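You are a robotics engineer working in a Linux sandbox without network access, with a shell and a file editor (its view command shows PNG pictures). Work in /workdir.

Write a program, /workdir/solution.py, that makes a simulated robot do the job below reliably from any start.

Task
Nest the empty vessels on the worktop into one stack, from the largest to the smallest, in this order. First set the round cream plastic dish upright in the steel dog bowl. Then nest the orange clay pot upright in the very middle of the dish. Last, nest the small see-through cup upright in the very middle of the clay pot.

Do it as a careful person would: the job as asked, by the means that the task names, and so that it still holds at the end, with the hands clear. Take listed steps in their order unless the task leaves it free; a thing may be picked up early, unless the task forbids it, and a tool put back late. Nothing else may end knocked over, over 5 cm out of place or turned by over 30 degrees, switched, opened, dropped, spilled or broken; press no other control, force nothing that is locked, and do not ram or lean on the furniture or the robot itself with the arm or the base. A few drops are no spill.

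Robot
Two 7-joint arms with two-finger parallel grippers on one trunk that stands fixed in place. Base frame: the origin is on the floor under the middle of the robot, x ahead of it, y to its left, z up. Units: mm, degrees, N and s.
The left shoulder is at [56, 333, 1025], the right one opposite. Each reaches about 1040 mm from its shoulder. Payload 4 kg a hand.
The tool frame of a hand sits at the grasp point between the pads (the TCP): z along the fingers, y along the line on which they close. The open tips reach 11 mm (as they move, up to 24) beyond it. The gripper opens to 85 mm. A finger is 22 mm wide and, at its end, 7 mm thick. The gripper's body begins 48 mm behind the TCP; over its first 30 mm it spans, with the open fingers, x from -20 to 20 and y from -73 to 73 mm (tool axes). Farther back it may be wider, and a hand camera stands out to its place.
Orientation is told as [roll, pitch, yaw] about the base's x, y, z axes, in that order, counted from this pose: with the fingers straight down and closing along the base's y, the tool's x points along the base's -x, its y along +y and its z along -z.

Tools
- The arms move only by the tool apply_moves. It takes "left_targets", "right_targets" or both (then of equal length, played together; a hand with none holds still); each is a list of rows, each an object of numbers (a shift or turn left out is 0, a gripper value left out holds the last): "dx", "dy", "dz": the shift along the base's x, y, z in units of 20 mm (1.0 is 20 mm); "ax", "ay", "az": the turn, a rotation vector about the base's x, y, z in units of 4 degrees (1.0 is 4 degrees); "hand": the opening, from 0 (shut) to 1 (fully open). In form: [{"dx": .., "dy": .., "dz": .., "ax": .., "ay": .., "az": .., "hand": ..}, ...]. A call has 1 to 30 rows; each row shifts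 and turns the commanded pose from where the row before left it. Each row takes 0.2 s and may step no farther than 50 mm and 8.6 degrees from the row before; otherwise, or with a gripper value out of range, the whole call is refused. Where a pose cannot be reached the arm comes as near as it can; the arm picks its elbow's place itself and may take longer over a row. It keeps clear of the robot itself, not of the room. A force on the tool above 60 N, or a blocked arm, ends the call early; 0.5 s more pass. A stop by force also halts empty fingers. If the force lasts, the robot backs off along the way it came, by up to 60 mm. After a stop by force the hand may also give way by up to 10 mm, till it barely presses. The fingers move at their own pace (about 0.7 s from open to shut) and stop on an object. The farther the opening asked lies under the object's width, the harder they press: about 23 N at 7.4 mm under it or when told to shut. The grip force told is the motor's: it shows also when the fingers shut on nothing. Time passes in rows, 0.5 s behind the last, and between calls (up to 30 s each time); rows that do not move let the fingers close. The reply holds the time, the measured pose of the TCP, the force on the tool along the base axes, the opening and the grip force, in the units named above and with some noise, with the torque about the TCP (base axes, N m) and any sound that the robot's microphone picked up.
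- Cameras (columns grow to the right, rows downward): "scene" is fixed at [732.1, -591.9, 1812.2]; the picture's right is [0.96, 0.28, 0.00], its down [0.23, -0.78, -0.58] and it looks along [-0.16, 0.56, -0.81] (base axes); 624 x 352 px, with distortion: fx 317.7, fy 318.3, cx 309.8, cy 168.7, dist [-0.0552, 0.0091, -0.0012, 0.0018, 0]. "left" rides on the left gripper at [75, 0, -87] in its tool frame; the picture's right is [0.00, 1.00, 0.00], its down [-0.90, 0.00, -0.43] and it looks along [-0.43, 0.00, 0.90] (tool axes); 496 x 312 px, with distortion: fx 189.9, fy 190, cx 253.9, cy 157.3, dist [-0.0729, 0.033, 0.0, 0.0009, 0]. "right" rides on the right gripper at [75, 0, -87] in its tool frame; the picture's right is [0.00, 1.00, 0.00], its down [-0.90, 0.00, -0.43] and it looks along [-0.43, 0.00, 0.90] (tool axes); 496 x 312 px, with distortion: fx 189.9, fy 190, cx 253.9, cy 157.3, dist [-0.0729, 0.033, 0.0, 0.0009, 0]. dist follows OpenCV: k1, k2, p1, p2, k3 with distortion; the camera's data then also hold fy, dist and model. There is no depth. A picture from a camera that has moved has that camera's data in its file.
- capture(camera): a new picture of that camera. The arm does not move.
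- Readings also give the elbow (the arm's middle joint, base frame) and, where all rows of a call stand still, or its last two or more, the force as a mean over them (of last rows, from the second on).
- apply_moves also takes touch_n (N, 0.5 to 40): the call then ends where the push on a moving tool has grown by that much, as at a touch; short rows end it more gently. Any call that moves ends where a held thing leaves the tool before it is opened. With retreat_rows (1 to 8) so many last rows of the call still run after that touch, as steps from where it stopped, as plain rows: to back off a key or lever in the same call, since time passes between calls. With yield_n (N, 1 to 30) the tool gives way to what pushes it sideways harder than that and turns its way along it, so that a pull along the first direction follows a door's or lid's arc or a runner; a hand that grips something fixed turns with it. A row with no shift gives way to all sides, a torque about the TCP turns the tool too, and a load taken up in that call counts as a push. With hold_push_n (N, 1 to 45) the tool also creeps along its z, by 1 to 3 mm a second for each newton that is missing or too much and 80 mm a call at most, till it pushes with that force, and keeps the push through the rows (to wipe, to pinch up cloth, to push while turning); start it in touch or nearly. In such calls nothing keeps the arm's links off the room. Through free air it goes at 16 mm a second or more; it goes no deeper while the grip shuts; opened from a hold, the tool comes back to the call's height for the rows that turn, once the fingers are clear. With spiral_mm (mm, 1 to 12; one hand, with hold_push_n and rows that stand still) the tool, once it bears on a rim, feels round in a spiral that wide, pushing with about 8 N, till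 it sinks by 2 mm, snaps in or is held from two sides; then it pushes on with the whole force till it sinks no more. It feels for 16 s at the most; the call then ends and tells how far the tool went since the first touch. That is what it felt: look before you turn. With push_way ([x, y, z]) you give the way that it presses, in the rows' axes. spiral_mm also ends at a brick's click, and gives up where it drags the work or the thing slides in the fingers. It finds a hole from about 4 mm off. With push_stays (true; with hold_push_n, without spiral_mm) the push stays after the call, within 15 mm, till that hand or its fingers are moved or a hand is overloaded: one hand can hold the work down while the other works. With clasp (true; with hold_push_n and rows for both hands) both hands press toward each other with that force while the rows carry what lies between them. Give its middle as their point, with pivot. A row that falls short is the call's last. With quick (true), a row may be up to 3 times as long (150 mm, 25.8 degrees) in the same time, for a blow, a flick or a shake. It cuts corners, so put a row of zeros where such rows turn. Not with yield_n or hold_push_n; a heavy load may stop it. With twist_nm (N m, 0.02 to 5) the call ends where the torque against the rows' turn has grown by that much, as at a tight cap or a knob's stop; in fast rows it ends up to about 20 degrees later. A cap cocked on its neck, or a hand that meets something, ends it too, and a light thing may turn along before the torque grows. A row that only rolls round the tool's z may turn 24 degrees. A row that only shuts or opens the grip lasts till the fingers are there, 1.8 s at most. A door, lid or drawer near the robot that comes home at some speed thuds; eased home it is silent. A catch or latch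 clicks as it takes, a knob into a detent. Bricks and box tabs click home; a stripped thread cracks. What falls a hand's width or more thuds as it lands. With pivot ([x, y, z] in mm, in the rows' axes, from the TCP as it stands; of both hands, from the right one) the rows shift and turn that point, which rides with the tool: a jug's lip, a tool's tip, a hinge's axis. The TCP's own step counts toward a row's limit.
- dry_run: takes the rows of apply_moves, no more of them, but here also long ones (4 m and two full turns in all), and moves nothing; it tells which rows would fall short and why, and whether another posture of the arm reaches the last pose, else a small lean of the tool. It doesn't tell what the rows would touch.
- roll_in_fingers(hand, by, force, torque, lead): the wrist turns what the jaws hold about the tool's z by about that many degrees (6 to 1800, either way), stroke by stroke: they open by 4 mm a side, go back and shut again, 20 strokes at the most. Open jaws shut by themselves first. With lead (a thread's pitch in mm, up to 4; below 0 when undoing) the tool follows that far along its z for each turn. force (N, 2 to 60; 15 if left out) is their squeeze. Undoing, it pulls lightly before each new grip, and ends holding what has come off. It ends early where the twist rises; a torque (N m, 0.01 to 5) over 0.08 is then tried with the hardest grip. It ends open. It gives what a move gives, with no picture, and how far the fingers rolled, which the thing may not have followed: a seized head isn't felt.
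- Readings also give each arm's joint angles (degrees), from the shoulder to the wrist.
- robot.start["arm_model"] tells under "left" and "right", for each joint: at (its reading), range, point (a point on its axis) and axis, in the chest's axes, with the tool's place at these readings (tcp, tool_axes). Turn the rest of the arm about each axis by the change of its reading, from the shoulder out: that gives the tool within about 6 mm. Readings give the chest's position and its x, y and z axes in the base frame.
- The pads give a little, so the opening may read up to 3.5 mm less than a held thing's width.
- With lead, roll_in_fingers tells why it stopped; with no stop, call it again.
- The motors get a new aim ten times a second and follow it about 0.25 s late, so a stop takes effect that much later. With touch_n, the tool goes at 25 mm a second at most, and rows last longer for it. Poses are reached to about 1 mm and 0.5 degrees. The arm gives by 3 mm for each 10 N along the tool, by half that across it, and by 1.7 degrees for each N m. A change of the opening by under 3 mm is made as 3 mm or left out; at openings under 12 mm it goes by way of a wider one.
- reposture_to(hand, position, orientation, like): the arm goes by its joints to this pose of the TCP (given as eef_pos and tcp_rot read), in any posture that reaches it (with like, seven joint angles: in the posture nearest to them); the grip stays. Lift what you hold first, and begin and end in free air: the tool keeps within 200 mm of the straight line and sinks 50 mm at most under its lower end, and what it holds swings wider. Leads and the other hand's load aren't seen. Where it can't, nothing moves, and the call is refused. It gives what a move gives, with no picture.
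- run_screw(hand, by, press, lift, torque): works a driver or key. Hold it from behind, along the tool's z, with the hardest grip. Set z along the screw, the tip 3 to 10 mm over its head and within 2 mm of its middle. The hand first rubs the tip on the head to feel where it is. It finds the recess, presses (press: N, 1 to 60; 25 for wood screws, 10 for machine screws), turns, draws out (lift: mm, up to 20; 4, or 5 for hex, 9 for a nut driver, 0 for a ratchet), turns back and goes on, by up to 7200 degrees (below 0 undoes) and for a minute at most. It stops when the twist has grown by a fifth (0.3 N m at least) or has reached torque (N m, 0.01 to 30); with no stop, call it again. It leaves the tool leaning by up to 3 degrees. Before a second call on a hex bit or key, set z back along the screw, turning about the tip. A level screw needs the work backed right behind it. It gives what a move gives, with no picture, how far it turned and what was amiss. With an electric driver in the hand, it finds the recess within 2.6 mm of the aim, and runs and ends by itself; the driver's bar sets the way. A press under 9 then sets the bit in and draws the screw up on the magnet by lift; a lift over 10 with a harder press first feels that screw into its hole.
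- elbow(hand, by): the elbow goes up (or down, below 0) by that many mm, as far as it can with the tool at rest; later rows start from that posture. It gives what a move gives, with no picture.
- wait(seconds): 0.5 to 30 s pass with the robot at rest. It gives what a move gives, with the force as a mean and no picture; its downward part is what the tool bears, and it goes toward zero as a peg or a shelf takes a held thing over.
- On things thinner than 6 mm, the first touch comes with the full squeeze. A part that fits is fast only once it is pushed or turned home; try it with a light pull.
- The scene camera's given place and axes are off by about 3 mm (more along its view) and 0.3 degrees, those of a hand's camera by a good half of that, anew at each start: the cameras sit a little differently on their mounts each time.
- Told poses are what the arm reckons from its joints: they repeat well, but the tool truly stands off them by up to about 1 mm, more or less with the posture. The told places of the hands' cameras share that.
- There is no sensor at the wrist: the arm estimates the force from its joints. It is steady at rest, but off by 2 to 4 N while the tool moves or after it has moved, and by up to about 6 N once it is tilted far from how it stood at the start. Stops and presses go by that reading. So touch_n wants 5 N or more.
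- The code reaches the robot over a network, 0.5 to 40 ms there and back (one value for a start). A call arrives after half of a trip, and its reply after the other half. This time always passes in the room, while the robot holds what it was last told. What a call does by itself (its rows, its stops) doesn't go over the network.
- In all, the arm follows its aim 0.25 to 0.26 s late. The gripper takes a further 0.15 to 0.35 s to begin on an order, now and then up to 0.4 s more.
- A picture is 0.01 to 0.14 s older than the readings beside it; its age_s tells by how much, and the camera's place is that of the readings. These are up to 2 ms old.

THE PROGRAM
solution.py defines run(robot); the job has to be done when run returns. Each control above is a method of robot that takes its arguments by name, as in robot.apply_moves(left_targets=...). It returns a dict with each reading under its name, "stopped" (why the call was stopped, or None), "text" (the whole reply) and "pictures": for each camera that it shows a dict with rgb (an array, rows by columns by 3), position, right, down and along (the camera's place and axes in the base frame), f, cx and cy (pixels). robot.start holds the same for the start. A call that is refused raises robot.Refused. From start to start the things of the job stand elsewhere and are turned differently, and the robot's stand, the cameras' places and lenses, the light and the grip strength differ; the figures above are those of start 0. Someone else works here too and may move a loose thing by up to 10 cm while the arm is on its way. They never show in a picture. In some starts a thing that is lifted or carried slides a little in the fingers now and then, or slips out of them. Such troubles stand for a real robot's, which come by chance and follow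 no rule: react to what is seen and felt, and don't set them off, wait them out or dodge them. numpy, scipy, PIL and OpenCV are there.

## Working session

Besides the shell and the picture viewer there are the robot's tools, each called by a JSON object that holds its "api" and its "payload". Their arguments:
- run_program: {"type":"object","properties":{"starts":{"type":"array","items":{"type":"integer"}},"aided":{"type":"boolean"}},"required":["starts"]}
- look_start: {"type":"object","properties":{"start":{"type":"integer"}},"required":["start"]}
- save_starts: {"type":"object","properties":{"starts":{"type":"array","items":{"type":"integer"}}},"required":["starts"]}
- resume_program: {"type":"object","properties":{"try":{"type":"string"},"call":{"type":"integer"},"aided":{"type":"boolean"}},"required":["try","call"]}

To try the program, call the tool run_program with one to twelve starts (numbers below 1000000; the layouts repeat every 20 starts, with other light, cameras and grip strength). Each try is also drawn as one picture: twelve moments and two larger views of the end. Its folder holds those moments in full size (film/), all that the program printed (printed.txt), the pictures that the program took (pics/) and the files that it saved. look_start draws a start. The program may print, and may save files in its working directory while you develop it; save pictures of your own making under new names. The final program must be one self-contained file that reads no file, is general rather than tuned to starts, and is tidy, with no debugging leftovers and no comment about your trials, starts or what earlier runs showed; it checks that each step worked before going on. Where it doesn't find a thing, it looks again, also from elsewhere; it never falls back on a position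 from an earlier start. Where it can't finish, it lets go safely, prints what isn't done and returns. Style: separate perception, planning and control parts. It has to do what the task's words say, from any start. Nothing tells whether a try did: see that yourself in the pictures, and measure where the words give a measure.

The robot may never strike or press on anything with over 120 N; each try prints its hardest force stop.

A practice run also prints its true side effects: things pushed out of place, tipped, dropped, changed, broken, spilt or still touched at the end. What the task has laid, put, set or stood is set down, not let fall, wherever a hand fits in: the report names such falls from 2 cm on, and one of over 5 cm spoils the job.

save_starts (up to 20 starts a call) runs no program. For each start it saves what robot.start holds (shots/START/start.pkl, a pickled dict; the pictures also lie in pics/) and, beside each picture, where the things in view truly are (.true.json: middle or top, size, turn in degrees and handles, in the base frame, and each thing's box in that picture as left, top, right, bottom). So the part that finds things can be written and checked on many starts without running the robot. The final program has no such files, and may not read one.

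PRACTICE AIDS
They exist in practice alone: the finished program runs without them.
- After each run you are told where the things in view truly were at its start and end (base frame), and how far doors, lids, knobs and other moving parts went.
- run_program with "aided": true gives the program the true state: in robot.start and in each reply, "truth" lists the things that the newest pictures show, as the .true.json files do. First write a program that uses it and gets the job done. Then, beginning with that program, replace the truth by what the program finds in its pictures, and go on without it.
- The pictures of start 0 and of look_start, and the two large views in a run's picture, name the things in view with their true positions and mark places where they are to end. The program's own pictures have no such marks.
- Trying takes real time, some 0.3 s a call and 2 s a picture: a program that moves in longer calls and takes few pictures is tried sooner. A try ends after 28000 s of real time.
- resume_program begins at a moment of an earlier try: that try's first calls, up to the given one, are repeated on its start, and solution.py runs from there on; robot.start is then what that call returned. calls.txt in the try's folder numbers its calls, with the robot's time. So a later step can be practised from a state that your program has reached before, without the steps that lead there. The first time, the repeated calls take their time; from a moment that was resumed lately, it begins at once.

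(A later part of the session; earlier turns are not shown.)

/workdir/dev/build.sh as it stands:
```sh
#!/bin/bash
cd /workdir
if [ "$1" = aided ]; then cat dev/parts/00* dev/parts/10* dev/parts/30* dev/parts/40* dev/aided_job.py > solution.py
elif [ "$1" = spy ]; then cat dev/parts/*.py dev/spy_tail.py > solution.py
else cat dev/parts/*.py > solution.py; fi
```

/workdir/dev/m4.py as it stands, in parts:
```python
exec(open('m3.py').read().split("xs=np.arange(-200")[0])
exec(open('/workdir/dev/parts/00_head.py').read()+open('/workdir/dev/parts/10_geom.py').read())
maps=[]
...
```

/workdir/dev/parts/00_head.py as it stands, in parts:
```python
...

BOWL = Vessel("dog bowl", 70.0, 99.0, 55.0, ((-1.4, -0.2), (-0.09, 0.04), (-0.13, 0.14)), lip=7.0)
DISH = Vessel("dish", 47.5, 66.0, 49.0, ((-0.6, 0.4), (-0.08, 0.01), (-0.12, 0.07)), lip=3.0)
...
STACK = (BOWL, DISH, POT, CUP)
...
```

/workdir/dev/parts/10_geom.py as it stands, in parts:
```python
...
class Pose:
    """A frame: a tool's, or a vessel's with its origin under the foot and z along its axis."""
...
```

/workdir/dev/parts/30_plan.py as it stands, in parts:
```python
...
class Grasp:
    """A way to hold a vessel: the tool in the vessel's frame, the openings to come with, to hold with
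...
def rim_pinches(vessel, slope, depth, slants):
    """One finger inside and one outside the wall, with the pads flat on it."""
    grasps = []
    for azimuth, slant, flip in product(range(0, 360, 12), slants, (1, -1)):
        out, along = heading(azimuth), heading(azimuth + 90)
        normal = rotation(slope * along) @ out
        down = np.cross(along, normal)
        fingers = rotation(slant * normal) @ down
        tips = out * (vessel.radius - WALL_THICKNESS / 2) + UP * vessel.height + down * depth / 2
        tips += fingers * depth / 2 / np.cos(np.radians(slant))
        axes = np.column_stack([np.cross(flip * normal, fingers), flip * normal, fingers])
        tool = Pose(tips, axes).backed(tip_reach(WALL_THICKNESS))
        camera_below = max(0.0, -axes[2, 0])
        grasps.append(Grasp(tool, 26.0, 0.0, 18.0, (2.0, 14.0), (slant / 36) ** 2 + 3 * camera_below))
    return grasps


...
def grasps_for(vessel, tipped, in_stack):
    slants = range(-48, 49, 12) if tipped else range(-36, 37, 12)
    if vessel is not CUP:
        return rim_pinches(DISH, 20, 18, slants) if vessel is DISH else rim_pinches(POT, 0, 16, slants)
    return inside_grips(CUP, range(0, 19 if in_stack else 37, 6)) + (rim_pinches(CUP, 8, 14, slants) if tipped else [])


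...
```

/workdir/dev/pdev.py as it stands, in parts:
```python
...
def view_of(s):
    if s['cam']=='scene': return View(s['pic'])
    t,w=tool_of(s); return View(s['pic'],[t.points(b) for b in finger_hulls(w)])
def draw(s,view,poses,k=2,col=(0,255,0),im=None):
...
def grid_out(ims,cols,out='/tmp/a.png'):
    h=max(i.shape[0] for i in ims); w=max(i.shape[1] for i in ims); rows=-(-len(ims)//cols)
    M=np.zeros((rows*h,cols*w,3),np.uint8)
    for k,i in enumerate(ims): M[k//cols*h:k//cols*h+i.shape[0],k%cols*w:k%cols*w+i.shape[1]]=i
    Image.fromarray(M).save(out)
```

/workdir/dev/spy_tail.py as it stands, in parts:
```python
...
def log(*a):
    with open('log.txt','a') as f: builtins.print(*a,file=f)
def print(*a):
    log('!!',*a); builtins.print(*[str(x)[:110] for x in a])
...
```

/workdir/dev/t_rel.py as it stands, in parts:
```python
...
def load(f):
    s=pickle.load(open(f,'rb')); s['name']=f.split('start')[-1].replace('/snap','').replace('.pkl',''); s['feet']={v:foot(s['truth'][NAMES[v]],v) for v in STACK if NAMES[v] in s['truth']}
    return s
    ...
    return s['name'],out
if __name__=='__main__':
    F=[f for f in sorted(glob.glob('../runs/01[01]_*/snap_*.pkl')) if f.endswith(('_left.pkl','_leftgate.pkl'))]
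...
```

{"api": "run_program", "payload": {"starts": [40,41], "aided": true}}

```text
start 40: the program ran to its end; ended at 271 s after 138 calls; force stops 0; side effects: none; picture: runs/012_start40/film.png
truly, at the start (base frame, mm): soaking dish middle [795.0, 275.0, 934.0], turned -90.0 degrees; dog bowl middle [654.0, -279.0, 937.0], turned 101.0 degrees; clay pot middle [501.0, 206.0, 950.0], turned 62.0 degrees; dosing cup middle [619.0, 22.0, 939.0], turned -47.0 degrees; washer programme dial middle [405.0, -106.0, 809.0], turned to 0.0 degrees (shut 0.0, open 315.0); iron plug middle [674.0, 301.0, 925.0], turned -140.0 degrees; washer delay key middle [403.0, 0.0, 790.0], slid to -0.0 (shut 0.0, open 2.0); soap drawer middle [482.0, 257.0, 790.0], slid to 0.0 (shut 0.0, open 190.0); washer start key middle [404.0, -196.0, 796.0], slid to -0.0 (shut 0.0, open 2.0); washer extra rinse key middle [403.0, 48.0, 790.0], slid to -0.0 (shut 0.0, open 2.0); washer temperature key middle [403.0, 126.0, 790.0], slid to -0.0 (shut 0.0, open 2.0); washer spin key middle [403.0, 91.0, 790.0], slid to -0.0 (shut 0.0, open 2.0); iron cord middle [757.0, 326.0, 991.0]
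truly, at the end (base frame, mm): soaking dish middle [647.0, -284.0, 938.0], turned -95.0 degrees; dog bowl middle [650.0, -283.0, 937.0], turned 101.0 degrees; clay pot middle [645.0, -285.0, 958.0], turned 64.0 degrees; dosing cup middle [644.0, -285.0, 951.0], turned -44.0 degrees
truly, parts that move: washer programme dial turns from 0 (shut) to 315 (open) degrees: 0 at the start, 0 to 0 on the way, 0 at the end; washer delay key slides from 0 (shut) to 2 (open) mm: -0 at the start, -0 to -0 on the way, -0 at the end; soap drawer slides from 0 (shut) to 190 (open) mm: 0 at the start, 0 to 0 on the way, 0 at the end; washer start key slides from 0 (shut) to 2 (open) mm: -0 at the start, -0 to -0 on the way, -0 at the end; washer extra rinse key slides from 0 (shut) to 2 (open) mm: -0 at the start, -0 to -0 on the way, -0 at the end; washer temperature key slides from 0 (shut) to 2 (open) mm: -0 at the start, -0 to -0 on the way, -0 at the end; washer spin key slides from 0 (shut) to 2 (open) mm: -0 at the start, -0 to -0 on the way, -0 at the end; black iron heat dial turns from 0 (shut) to 240 (open) degrees: 0 at the start, 0 to 0 on the way, 0 at the end
The stack is complete.

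start 41: the program ran to its end; ended at 256 s after 130 calls; force stops 0; side effects: none; picture: runs/012_start41/film.png
truly, at the start (base frame, mm): soaking dish middle [695.0, 225.0, 934.0], turned -90.0 degrees; dog bowl middle [415.0, -250.0, 937.0], turned -57.0 degrees; clay pot middle [353.0, 55.0, 950.0], turned 37.0 degrees; dosing cup middle [661.0, -206.0, 939.0], turned -176.0 degrees; washer programme dial middle [305.0, -156.0, 809.0], turned to 0.0 degrees (shut 0.0, open 315.0); washer delay key middle [303.0, -50.0, 790.0], slid to -0.0 (shut 0.0, open 2.0); iron plug middle [574.0, 251.0, 925.0], turned -140.0 degrees; washer extra rinse key middle [303.0, -2.0, 790.0], slid to -0.0 (shut 0.0, open 2.0); iron cord middle [657.0, 276.0, 991.0]; washer start key middle [304.0, -246.0, 796.0], slid to -0.0 (shut 0.0, open 2.0); washer spin key middle [303.0, 41.0, 790.0], slid to -0.0 (shut 0.0, open 2.0); washer temperature key middle [303.0, 76.0, 790.0], slid to -0.0 (shut 0.0, open 2.0); soap drawer middle [382.0, 207.0, 790.0], slid to 0.0 (shut 0.0, open 190.0)
truly, at the end (base frame, mm): soaking dish middle [413.0, -250.0, 938.0], turned -80.0 degrees; dog bowl middle [414.0, -250.0, 937.0], turned -57.0 degrees; clay pot middle [415.0, -248.0, 958.0], turned 33.0 degrees; dosing cup middle [415.0, -248.0, 951.0], turned -176.0 degrees; iron cord middle [657.0, 276.0, 991.0]; iron plug middle [574.0, 251.0, 925.0], turned -140.0 degrees
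truly, parts that move: washer programme dial turns from 0 (shut) to 315 (open) degrees: 0 at the start, 0 to 0 on the way, 0 at the end; washer delay key slides from 0 (shut) to 2 (open) mm: -0 at the start, -0 to -0 on the way, -0 at the end; washer extra rinse key slides from 0 (shut) to 2 (open) mm: -0 at the start, -0 to -0 on the way, -0 at the end; washer start key slides from 0 (shut) to 2 (open) mm: -0 at the start, -0 to -0 on the way, -0 at the end; washer spin key slides from 0 (shut) to 2 (open) mm: -0 at the start, -0 to -0 on the way, -0 at the end; washer temperature key slides from 0 (shut) to 2 (open) mm: -0 at the start, -0 to -0 on the way, -0 at the end; soap drawer slides from 0 (shut) to 190 (open) mm: 0 at the start, 0 to 0 on the way, 0 at the end; black iron heat dial turns from 0 (shut) to 240 (open) degrees: 0 at the start, 0 to 0 on the way, 0 at the end
The stack is complete.
```

```bash
cd /workdir; cut -c1-150 runs/012_start40/log.txt | sed -n '1,135p' | grep -v "repo\|snap"
```

```text
      * soaking dish [795, 275, 934] tilt 0 [910.0, 959.0]
      * dog bowl [654, -279, 937] tilt 0 [910.0, 965.0]
      * clay pot [501, 206, 950] tilt 0 [910.0, 991.0]
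      * dosing cup [619, 22, 939] tilt 0 [910.0, 968.0]
       find_on_worktop dog bowl 0.65 [ 651.  -282.7  910. ] tilt 0 
  t23.3 inspect_stack appl r [ 592 -283 1097] F [1.4, 0.0, 1.0] w 85.2  
       track dog bowl 0.49 [ 654.2 -277.6  910. ] tilt 0 d 6.0
       find_nested dish 0.19 [ 651.3 -269.1  914. ] tilt 0 
       find_on_worktop clay pot 0.70 [503.4 208.3 910. ] tilt 0 
       find_on_worktop cup 0.56 [620.5  25.7 910. ] tilt 0 
       find_on_worktop dish 0.61 [796.  275.7 910. ] tilt 0 
  t27.0 look_closely appl r [ 540 -288 1139] F [1.8, 1.0, 0.8] w 85.2  
  t34.9 look_closely appl l [ 702  276 1090] F [0.2, 0.5, 0.0] w 85.2  
       track dish 0.47 [795.4 274.9 910. ] tilt 0 d 1.0
       track cup 0.49 [620.   24.1 910. ] tilt 0 d 1.7
== DRAG dish left [ -65. -113.    0.] corner [795. 271. 910.]
  t42.1 reach_in appl l [ 604  286 1140] F [-0.6, -0.5, 0.6] w 85.2  
  t50.9 reach_in appl l [ 544  310 1140] F [0.1, 0.0, -1.4] w 0.0  
  t53.2 reach_in appl l [ 750  196 1023] F [-1.3, 2.0, -0.5] w 0.0  
       track dish 0.59 [794.6 275.1 910. ] tilt 0 d 0.8
  t54.3 reach_in appl l [765 222 990] F [-0.3, -0.4, 0.2] w 0.0  
       track dish 0.60 [795.3 273.4 910. ] tilt 0 d 1.8
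  t56.7 reach_in appl l [781 249 960] F [-0.6, -0.8, 2.9] w 0.0  
       track dish 0.55 [795.6 273.4 910. ] tilt 0 d 0.3
  t60.2 drag appl l [712 129 959] F [0.8, 0.4, 0.4] w 0.0  
      * soaking dish [734, 168, 935] tilt 1 [909.0, 962.0]
  t61.0 drag appl l [716 138 959] F [-0.4, -0.1, -0.5] w 0.0  
  t62.3 back_out appl l [ 683   82 1023] F [-0.9, 0.0, -1.3] w 0.0  
  t64.8 survey appl l [ 498  240 1141] F [-0.2, -0.3, -2.2] w 0.0  
       find_on_worktop dog bowl 0.65 [ 651.  -282.7  910. ] tilt 0 
  t78.4 inspect_stack appl r [ 595 -278 1097] F [-1.4, -0.5, 2.5] w 85.2  
       track dog bowl 0.52 [ 654.2 -277.9  910. ] tilt 0 d 0.3
       find_nested dish 0.19 [ 651.8 -268.4  914. ] tilt 0 d 436.4
       find_on_worktop clay pot 0.71 [503.3 208.  910. ] tilt 0 
       find_on_worktop cup 0.57 [620.5  25.5 910. ] tilt 0 
       find_on_worktop dish 0.62 [735.1 171.  910. ] tilt 0 
  t82.2 look_closely appl r [ 541 -284 1139] F [1.4, 0.0, -1.6] w 85.2  
  t89.9 look_closely appl l [ 673  177 1107] F [-1.9, -0.4, 1.1] w 0.0  
       track dish 0.50 [736.1 167.8 910. ] tilt 0 d 8.9
       track cup 0.43 [621.   22.7 910. ] tilt 0 d 1.7
== MOVE dish right lean 23 turn 0.0 [736. 168. 910.] -> [ 654. -278.  914.] dog bowl
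  t92.5 reach_in appl l [ 529  212 1140] F [0.8, -1.3, 1.1] w 0.0  
  t101.3 reach_in appl r [ 514  -18 1140] F [2.9, -1.8, 0.2] w 26.0  
  t103.5 reach_in appl r [ 669   96 1047] F [1.6, -1.6, 2.0] w 26.0  
       track dish 0.60 [735.9 167.8 910. ] tilt 0 d 0.2
       track cup 0.52 [621.5  23.2 910. ] tilt 0 d 0.7
  t104.6 reach_in appl r [ 686  105 1006] F [0.5, -0.4, 0.1] w 26.0  
       track dish 0.61 [735.9 168.2 910. ] tilt 0 d 0.4
       track cup 0.37 [621.1  23.4 910. ] tilt 0 d 0.4
  t107.6 reach_in appl r [701 114 964] F [-0.7, -1.0, 1.6] w 26.0  
       track dish 0.60 [735.5 167.5 910. ] tilt 0 d 0.8
  t109.3 grip appl r [701 114 964] F [-0.5, -1.0, 1.9] w 5.6  
      * soaking dish [740, 166, 937] tilt 3 [909.0, 966.0]
       track_held dish 0.38 [743.8 169.8 910. ] tilt 0 d 8.6
  t110.9 carry appl r [701 114 988] F [1.3, -1.2, -1.1] w 5.6  
      * soaking dish [740, 166, 961] tilt 3 [933.0, 989.0]
       track_held dish 0.39 [743.2 172.9 934.1] tilt 0 d 3.5
       track cup 0.21 [620.9  23.2 910. ] tilt 0 d 0.6
  t118.5 carry appl r [ 637 -293 1035] F [1.5, 0.9, 0.7] w 5.6  
      * soaking dish [676, -241, 1009] tilt 3 [980.0, 1037.0]
  t119.9 carry appl r [ 611 -337 1035] F [0.4, 0.1, 0.5] w 5.6  
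      * soaking dish [651, -284, 1008] tilt 3 [980.0, 1037.0]
       track_held dish 0.44 [ 652.6 -284.7  981.3] tilt 0 d 7.2
       track dog bowl 0.70 [ 654.4 -279.6  910. ] tilt 0 d 1.7
       track cup 0.51 [621.8  22.  910. ] tilt 0 d 1.2
  t121.0 line_up appl r [ 614 -333 1035] F [1.2, -0.1, -0.2] w 5.6  
      * soaking dish [653, -280, 1008] tilt 3 [980.0, 1036.0]
  t121.7 line_up appl r [ 613 -331 1036] F [0.5, -0.6, 0.8] w 5.6  
  t124.4 lower_into appl r [ 613 -331  982] F [1.3, -1.2, 0.8] w 5.6  
      * soaking dish [652, -279, 956] tilt 3 [928.0, 984.0]
       track_held dish 0.47 [ 654.4 -278.9  928.7] tilt 0 d 0.3
       track dog bowl 0.49 [ 653.3 -279.6  910. ] tilt 0 d 1.1
       track cup 0.48 [620.8  19.9 910. ] tilt 0 d 3.4
  t126.2 lower_into appl r [ 612 -332  982] F [0.4, -1.6, 0.4] w 5.6  
  t128.1 touch_down appl r [ 612 -332  966] F [-1.3, -0.9, 5.0] w 5.6  
      * soaking dish [651, -280, 940] tilt 3 [912.0, 969.0]
  t129.8  appl r [ 612 -332  967] F [0.7, 0.1, 3.1] w 17.6  
      * soaking dish [649, -282, 938] tilt 0 [914.0, 963.0]
      * dog bowl [652, -282, 937] tilt 0 [910.0, 965.0]
  t131.0 back_out appl r [ 580 -349 1046] F [1.7, -1.7, 1.5] w 18.0  
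      * soaking dish [647, -284, 938] tilt 0 [914.0, 963.0]
      * dog bowl [650, -283, 937] tilt 0 [910.0, 965.0]
  t132.3 survey appl r [ 580 -349 1140] F [1.5, 2.5, -0.6] w 18.0  
       find_on_worktop dog bowl 0.74 [ 647.3 -286.5  910. ] tilt 0 
  t140.7 inspect_stack appl r [ 594 -280 1097] F [-1.0, 1.1, 0.9] w 18.0  
       track dog bowl 0.50 [ 650.  -282.5  910. ] tilt 0 d 4.4
       find_nested dish 0.72 [ 647.8 -282.9  914. ] tilt 0 d 6.4
       find_nested clay pot 0.00 [ 627.8 -282.9  918. ] tilt 0 d 506.7
       find_on_worktop clay pot 0.70 [503. 207. 910.] tilt 0 
       find_on_worktop cup 0.56 [619.8  24.8 910. ] tilt 0 
  t144.1 look_closely appl r [ 541 -286 1140] F [1.4, 0.5, -0.6] w 18.0  
  t153.2 look_closely appl l [ 462  167 1122] F [-0.4, 0.2, 0.6] w 0.0  
       track clay pot 0.63 [500.2 204.8 910. ] tilt 0 d 4.7
       track cup 0.45 [617.8  22.5 910. ] tilt 0 d 3.8
== MOVE clay pot right lean 12 turn 0.0 [500. 205. 910.] -> [ 648. -283.  918.] dish
  t154.8 reach_in appl l [ 462  167 1140] F [-0.2, 0.3, -1.2] w 0.0  
  t166.1 reach_in appl r [ 396   32 1140] F [0.7, -1.1, 0.1] w 26.0  
  t167.9 reach_in appl r [ 512  159 1086] F [0.3, -0.9, 0.2] w 26.0  
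```

```bash
cd /workdir/dev; cat > belief.py <<'E'
from t_rel import *
def bel(f,k=1):
    s=pickle.load(open(f,'rb')); s['name']=f.split('start')[-1].replace('/snap','').replace('.pkl',''); return s
if __name__=='__main__':
    ims=[]; k=int(sys.argv[2])
    for f in sum([sorted(glob.glob(a)) for a in sys.argv[3:]],[]):
        s=bel(f); n=int(f.split('snap_')[1][:3]); nx=glob.glob(os.path.dirname(f)+'/snap_%03d_*'%(n+1)); room=(bel(nx[0]) if nx else s)['room'][1]
        view=view_of(s); P={v:Pose(*room[v.name]) for v in STACK if v.name in room}
        ims.append(draw(s,view,P,k=k))
    grid_out(ims,int(sys.argv[1]))
E
python3 belief.py 4 1 '../runs/012_start4*/snap*inspect*' '../runs/012_start40/snap*closely*'
```

```text
(no output)
```

View /tmp/a.png

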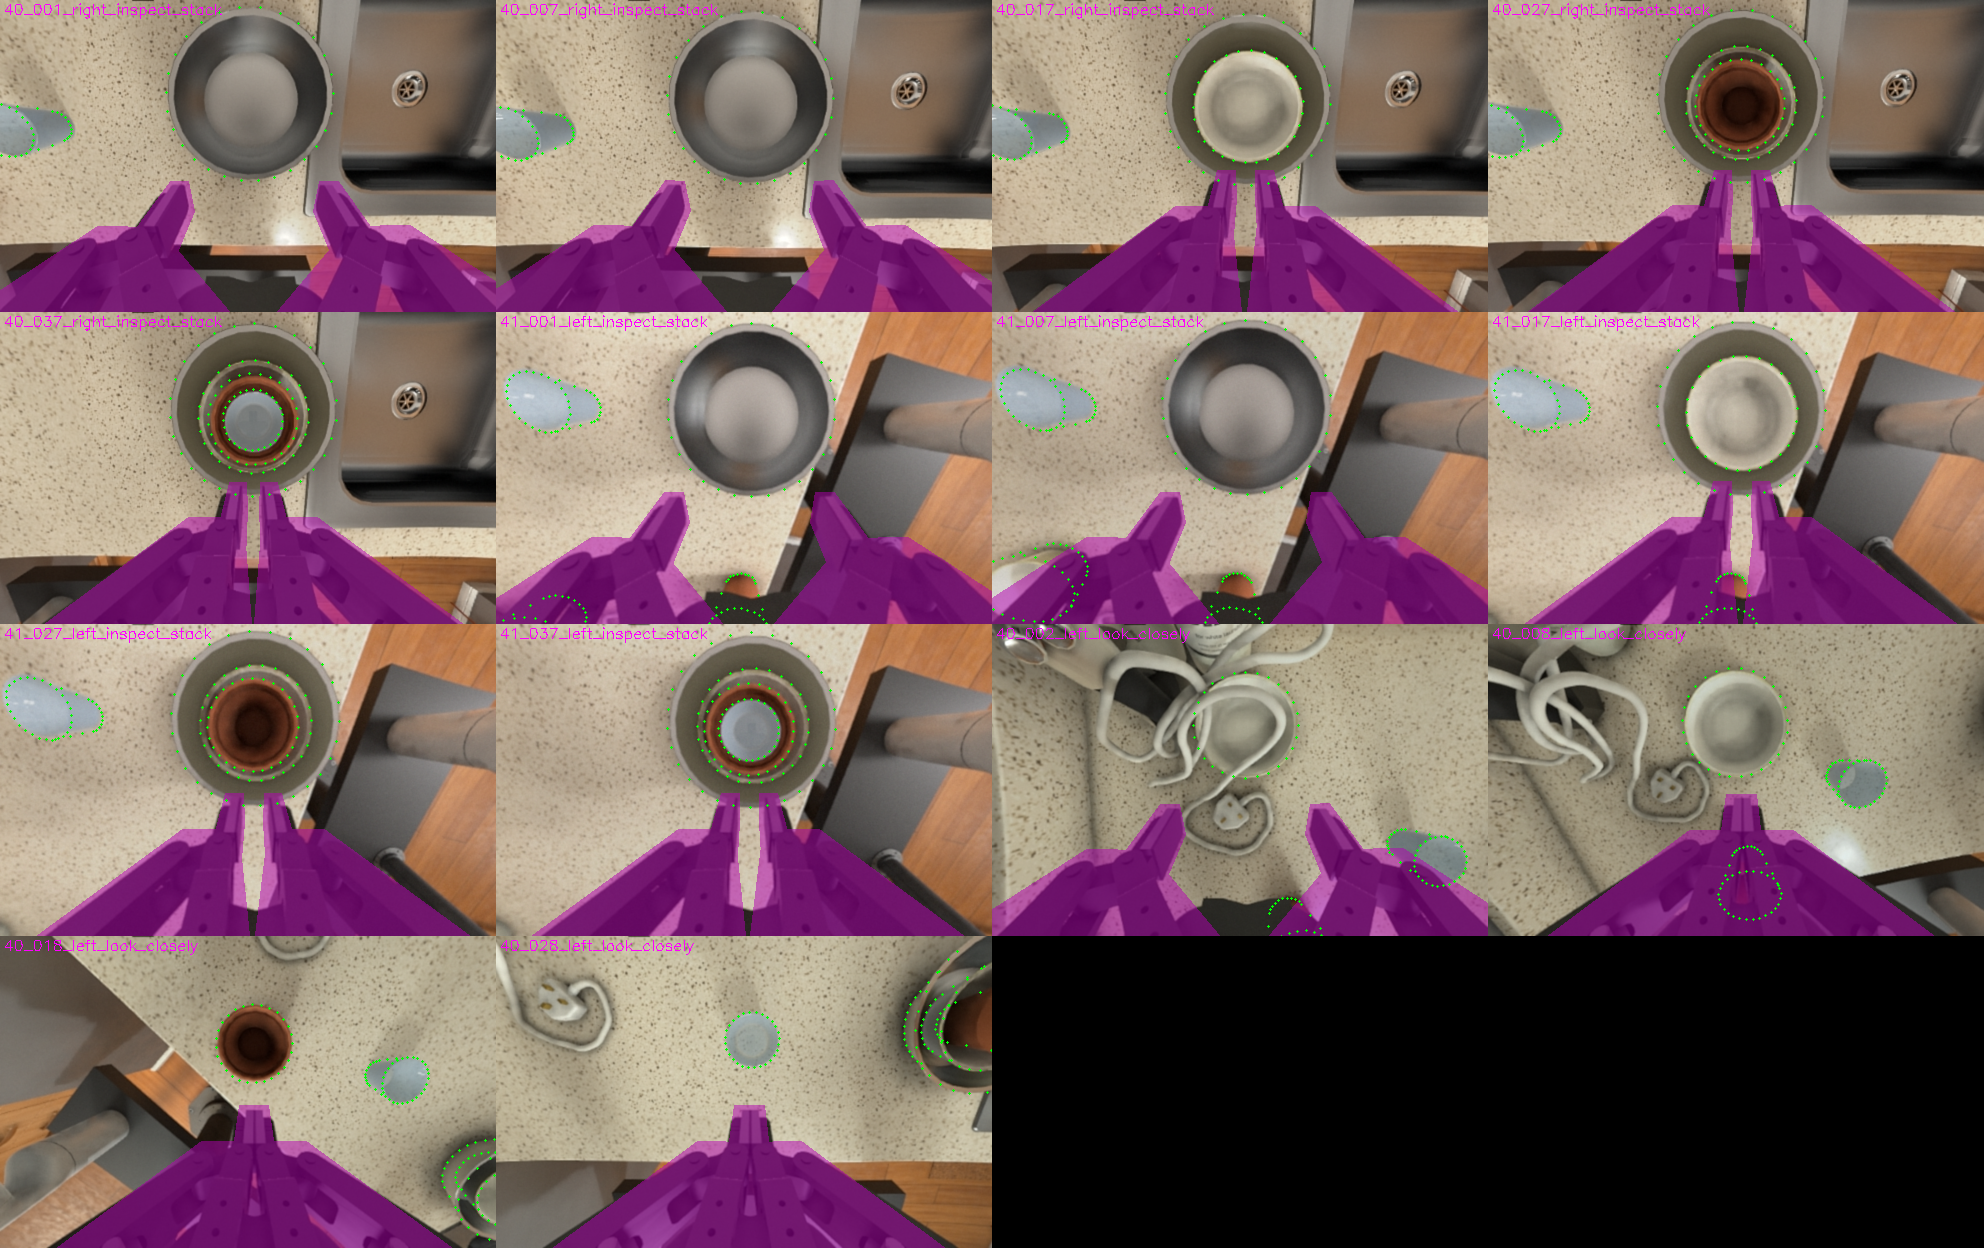

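```bash
cd /workdir/dev; python3 - <<'E'
p='parts/30_plan.py'; s=open(p).read()
s=s.replace("rim_pinches(DISH, 20, 18, slants)","rim_pinches(DISH, 20, 16, slants)").replace("Grasp(tool, 26.0, 0.0, 18.0,","Grasp(tool, 26.0, 0.0, 14.0,")
open(p,'w').write(s)
p='parts/00_head.py'; s=open(p).read()
s=s.replace("((-1.4, -0.2), (-0.09","((-1.4, -0.1), (-0.09"); open(p,'w').write(s)
E
cat > summ.py <<'E'
import sys,glob,re,os,ast,numpy as np
for d in sorted(glob.glob('/workdir/runs/'+sys.argv[1]+'_start*'),key=lambda d:int(d.split('start')[1])):
    if not os.path.exists(d+'/log.txt'): continue
    L=open(d+'/log.txt').read().split('\n'); T={}; steps=[]; low={}; notes=[]
    for l in L:
        m=re.match(r'\s+\* (.+?) (\[.*?\]) tilt (\S+) (\[.*\])',l)
        if m: T[m[1]]=(np.array(ast.literal_eval(m[2])),float(m[3]))
        if l.startswith('== '): w=l.split(); steps.append(('d' if w[1]=='DRAG' else {'dish':'D','clay':'P','cup':'C'}[w[2]]+('a' if l.endswith('None') else ''))+('l' if ' left' in l else 'r'))
        if l.startswith('!!') and 'complete' not in l: steps.append('!'); notes.append(l[17:110])
        m=re.match(r'\s+(track_held|find_nested) (.+?) (\d\.\d\d)',l)
        if m and m[1]=='track_held': low[m[2][-3:]]=min(low.get(m[2][-3:],1),float(m[3]))
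    N=[float(m[1]) for l in L for m in [re.match(r'\s+find_nested .+? (\d\.\d\d)',l)] if m]
    print(d.split('start')[1],L[-2],' '.join(steps),'held',*low.values(),'nest %.2f|%.2f'%(max([x for x in N if x<.42],default=0),min([x for x in N if x>=.42],default=1)))
    for n in notes: print('      ',n)
E
bash build.sh spy
```

```text
(no output)
```

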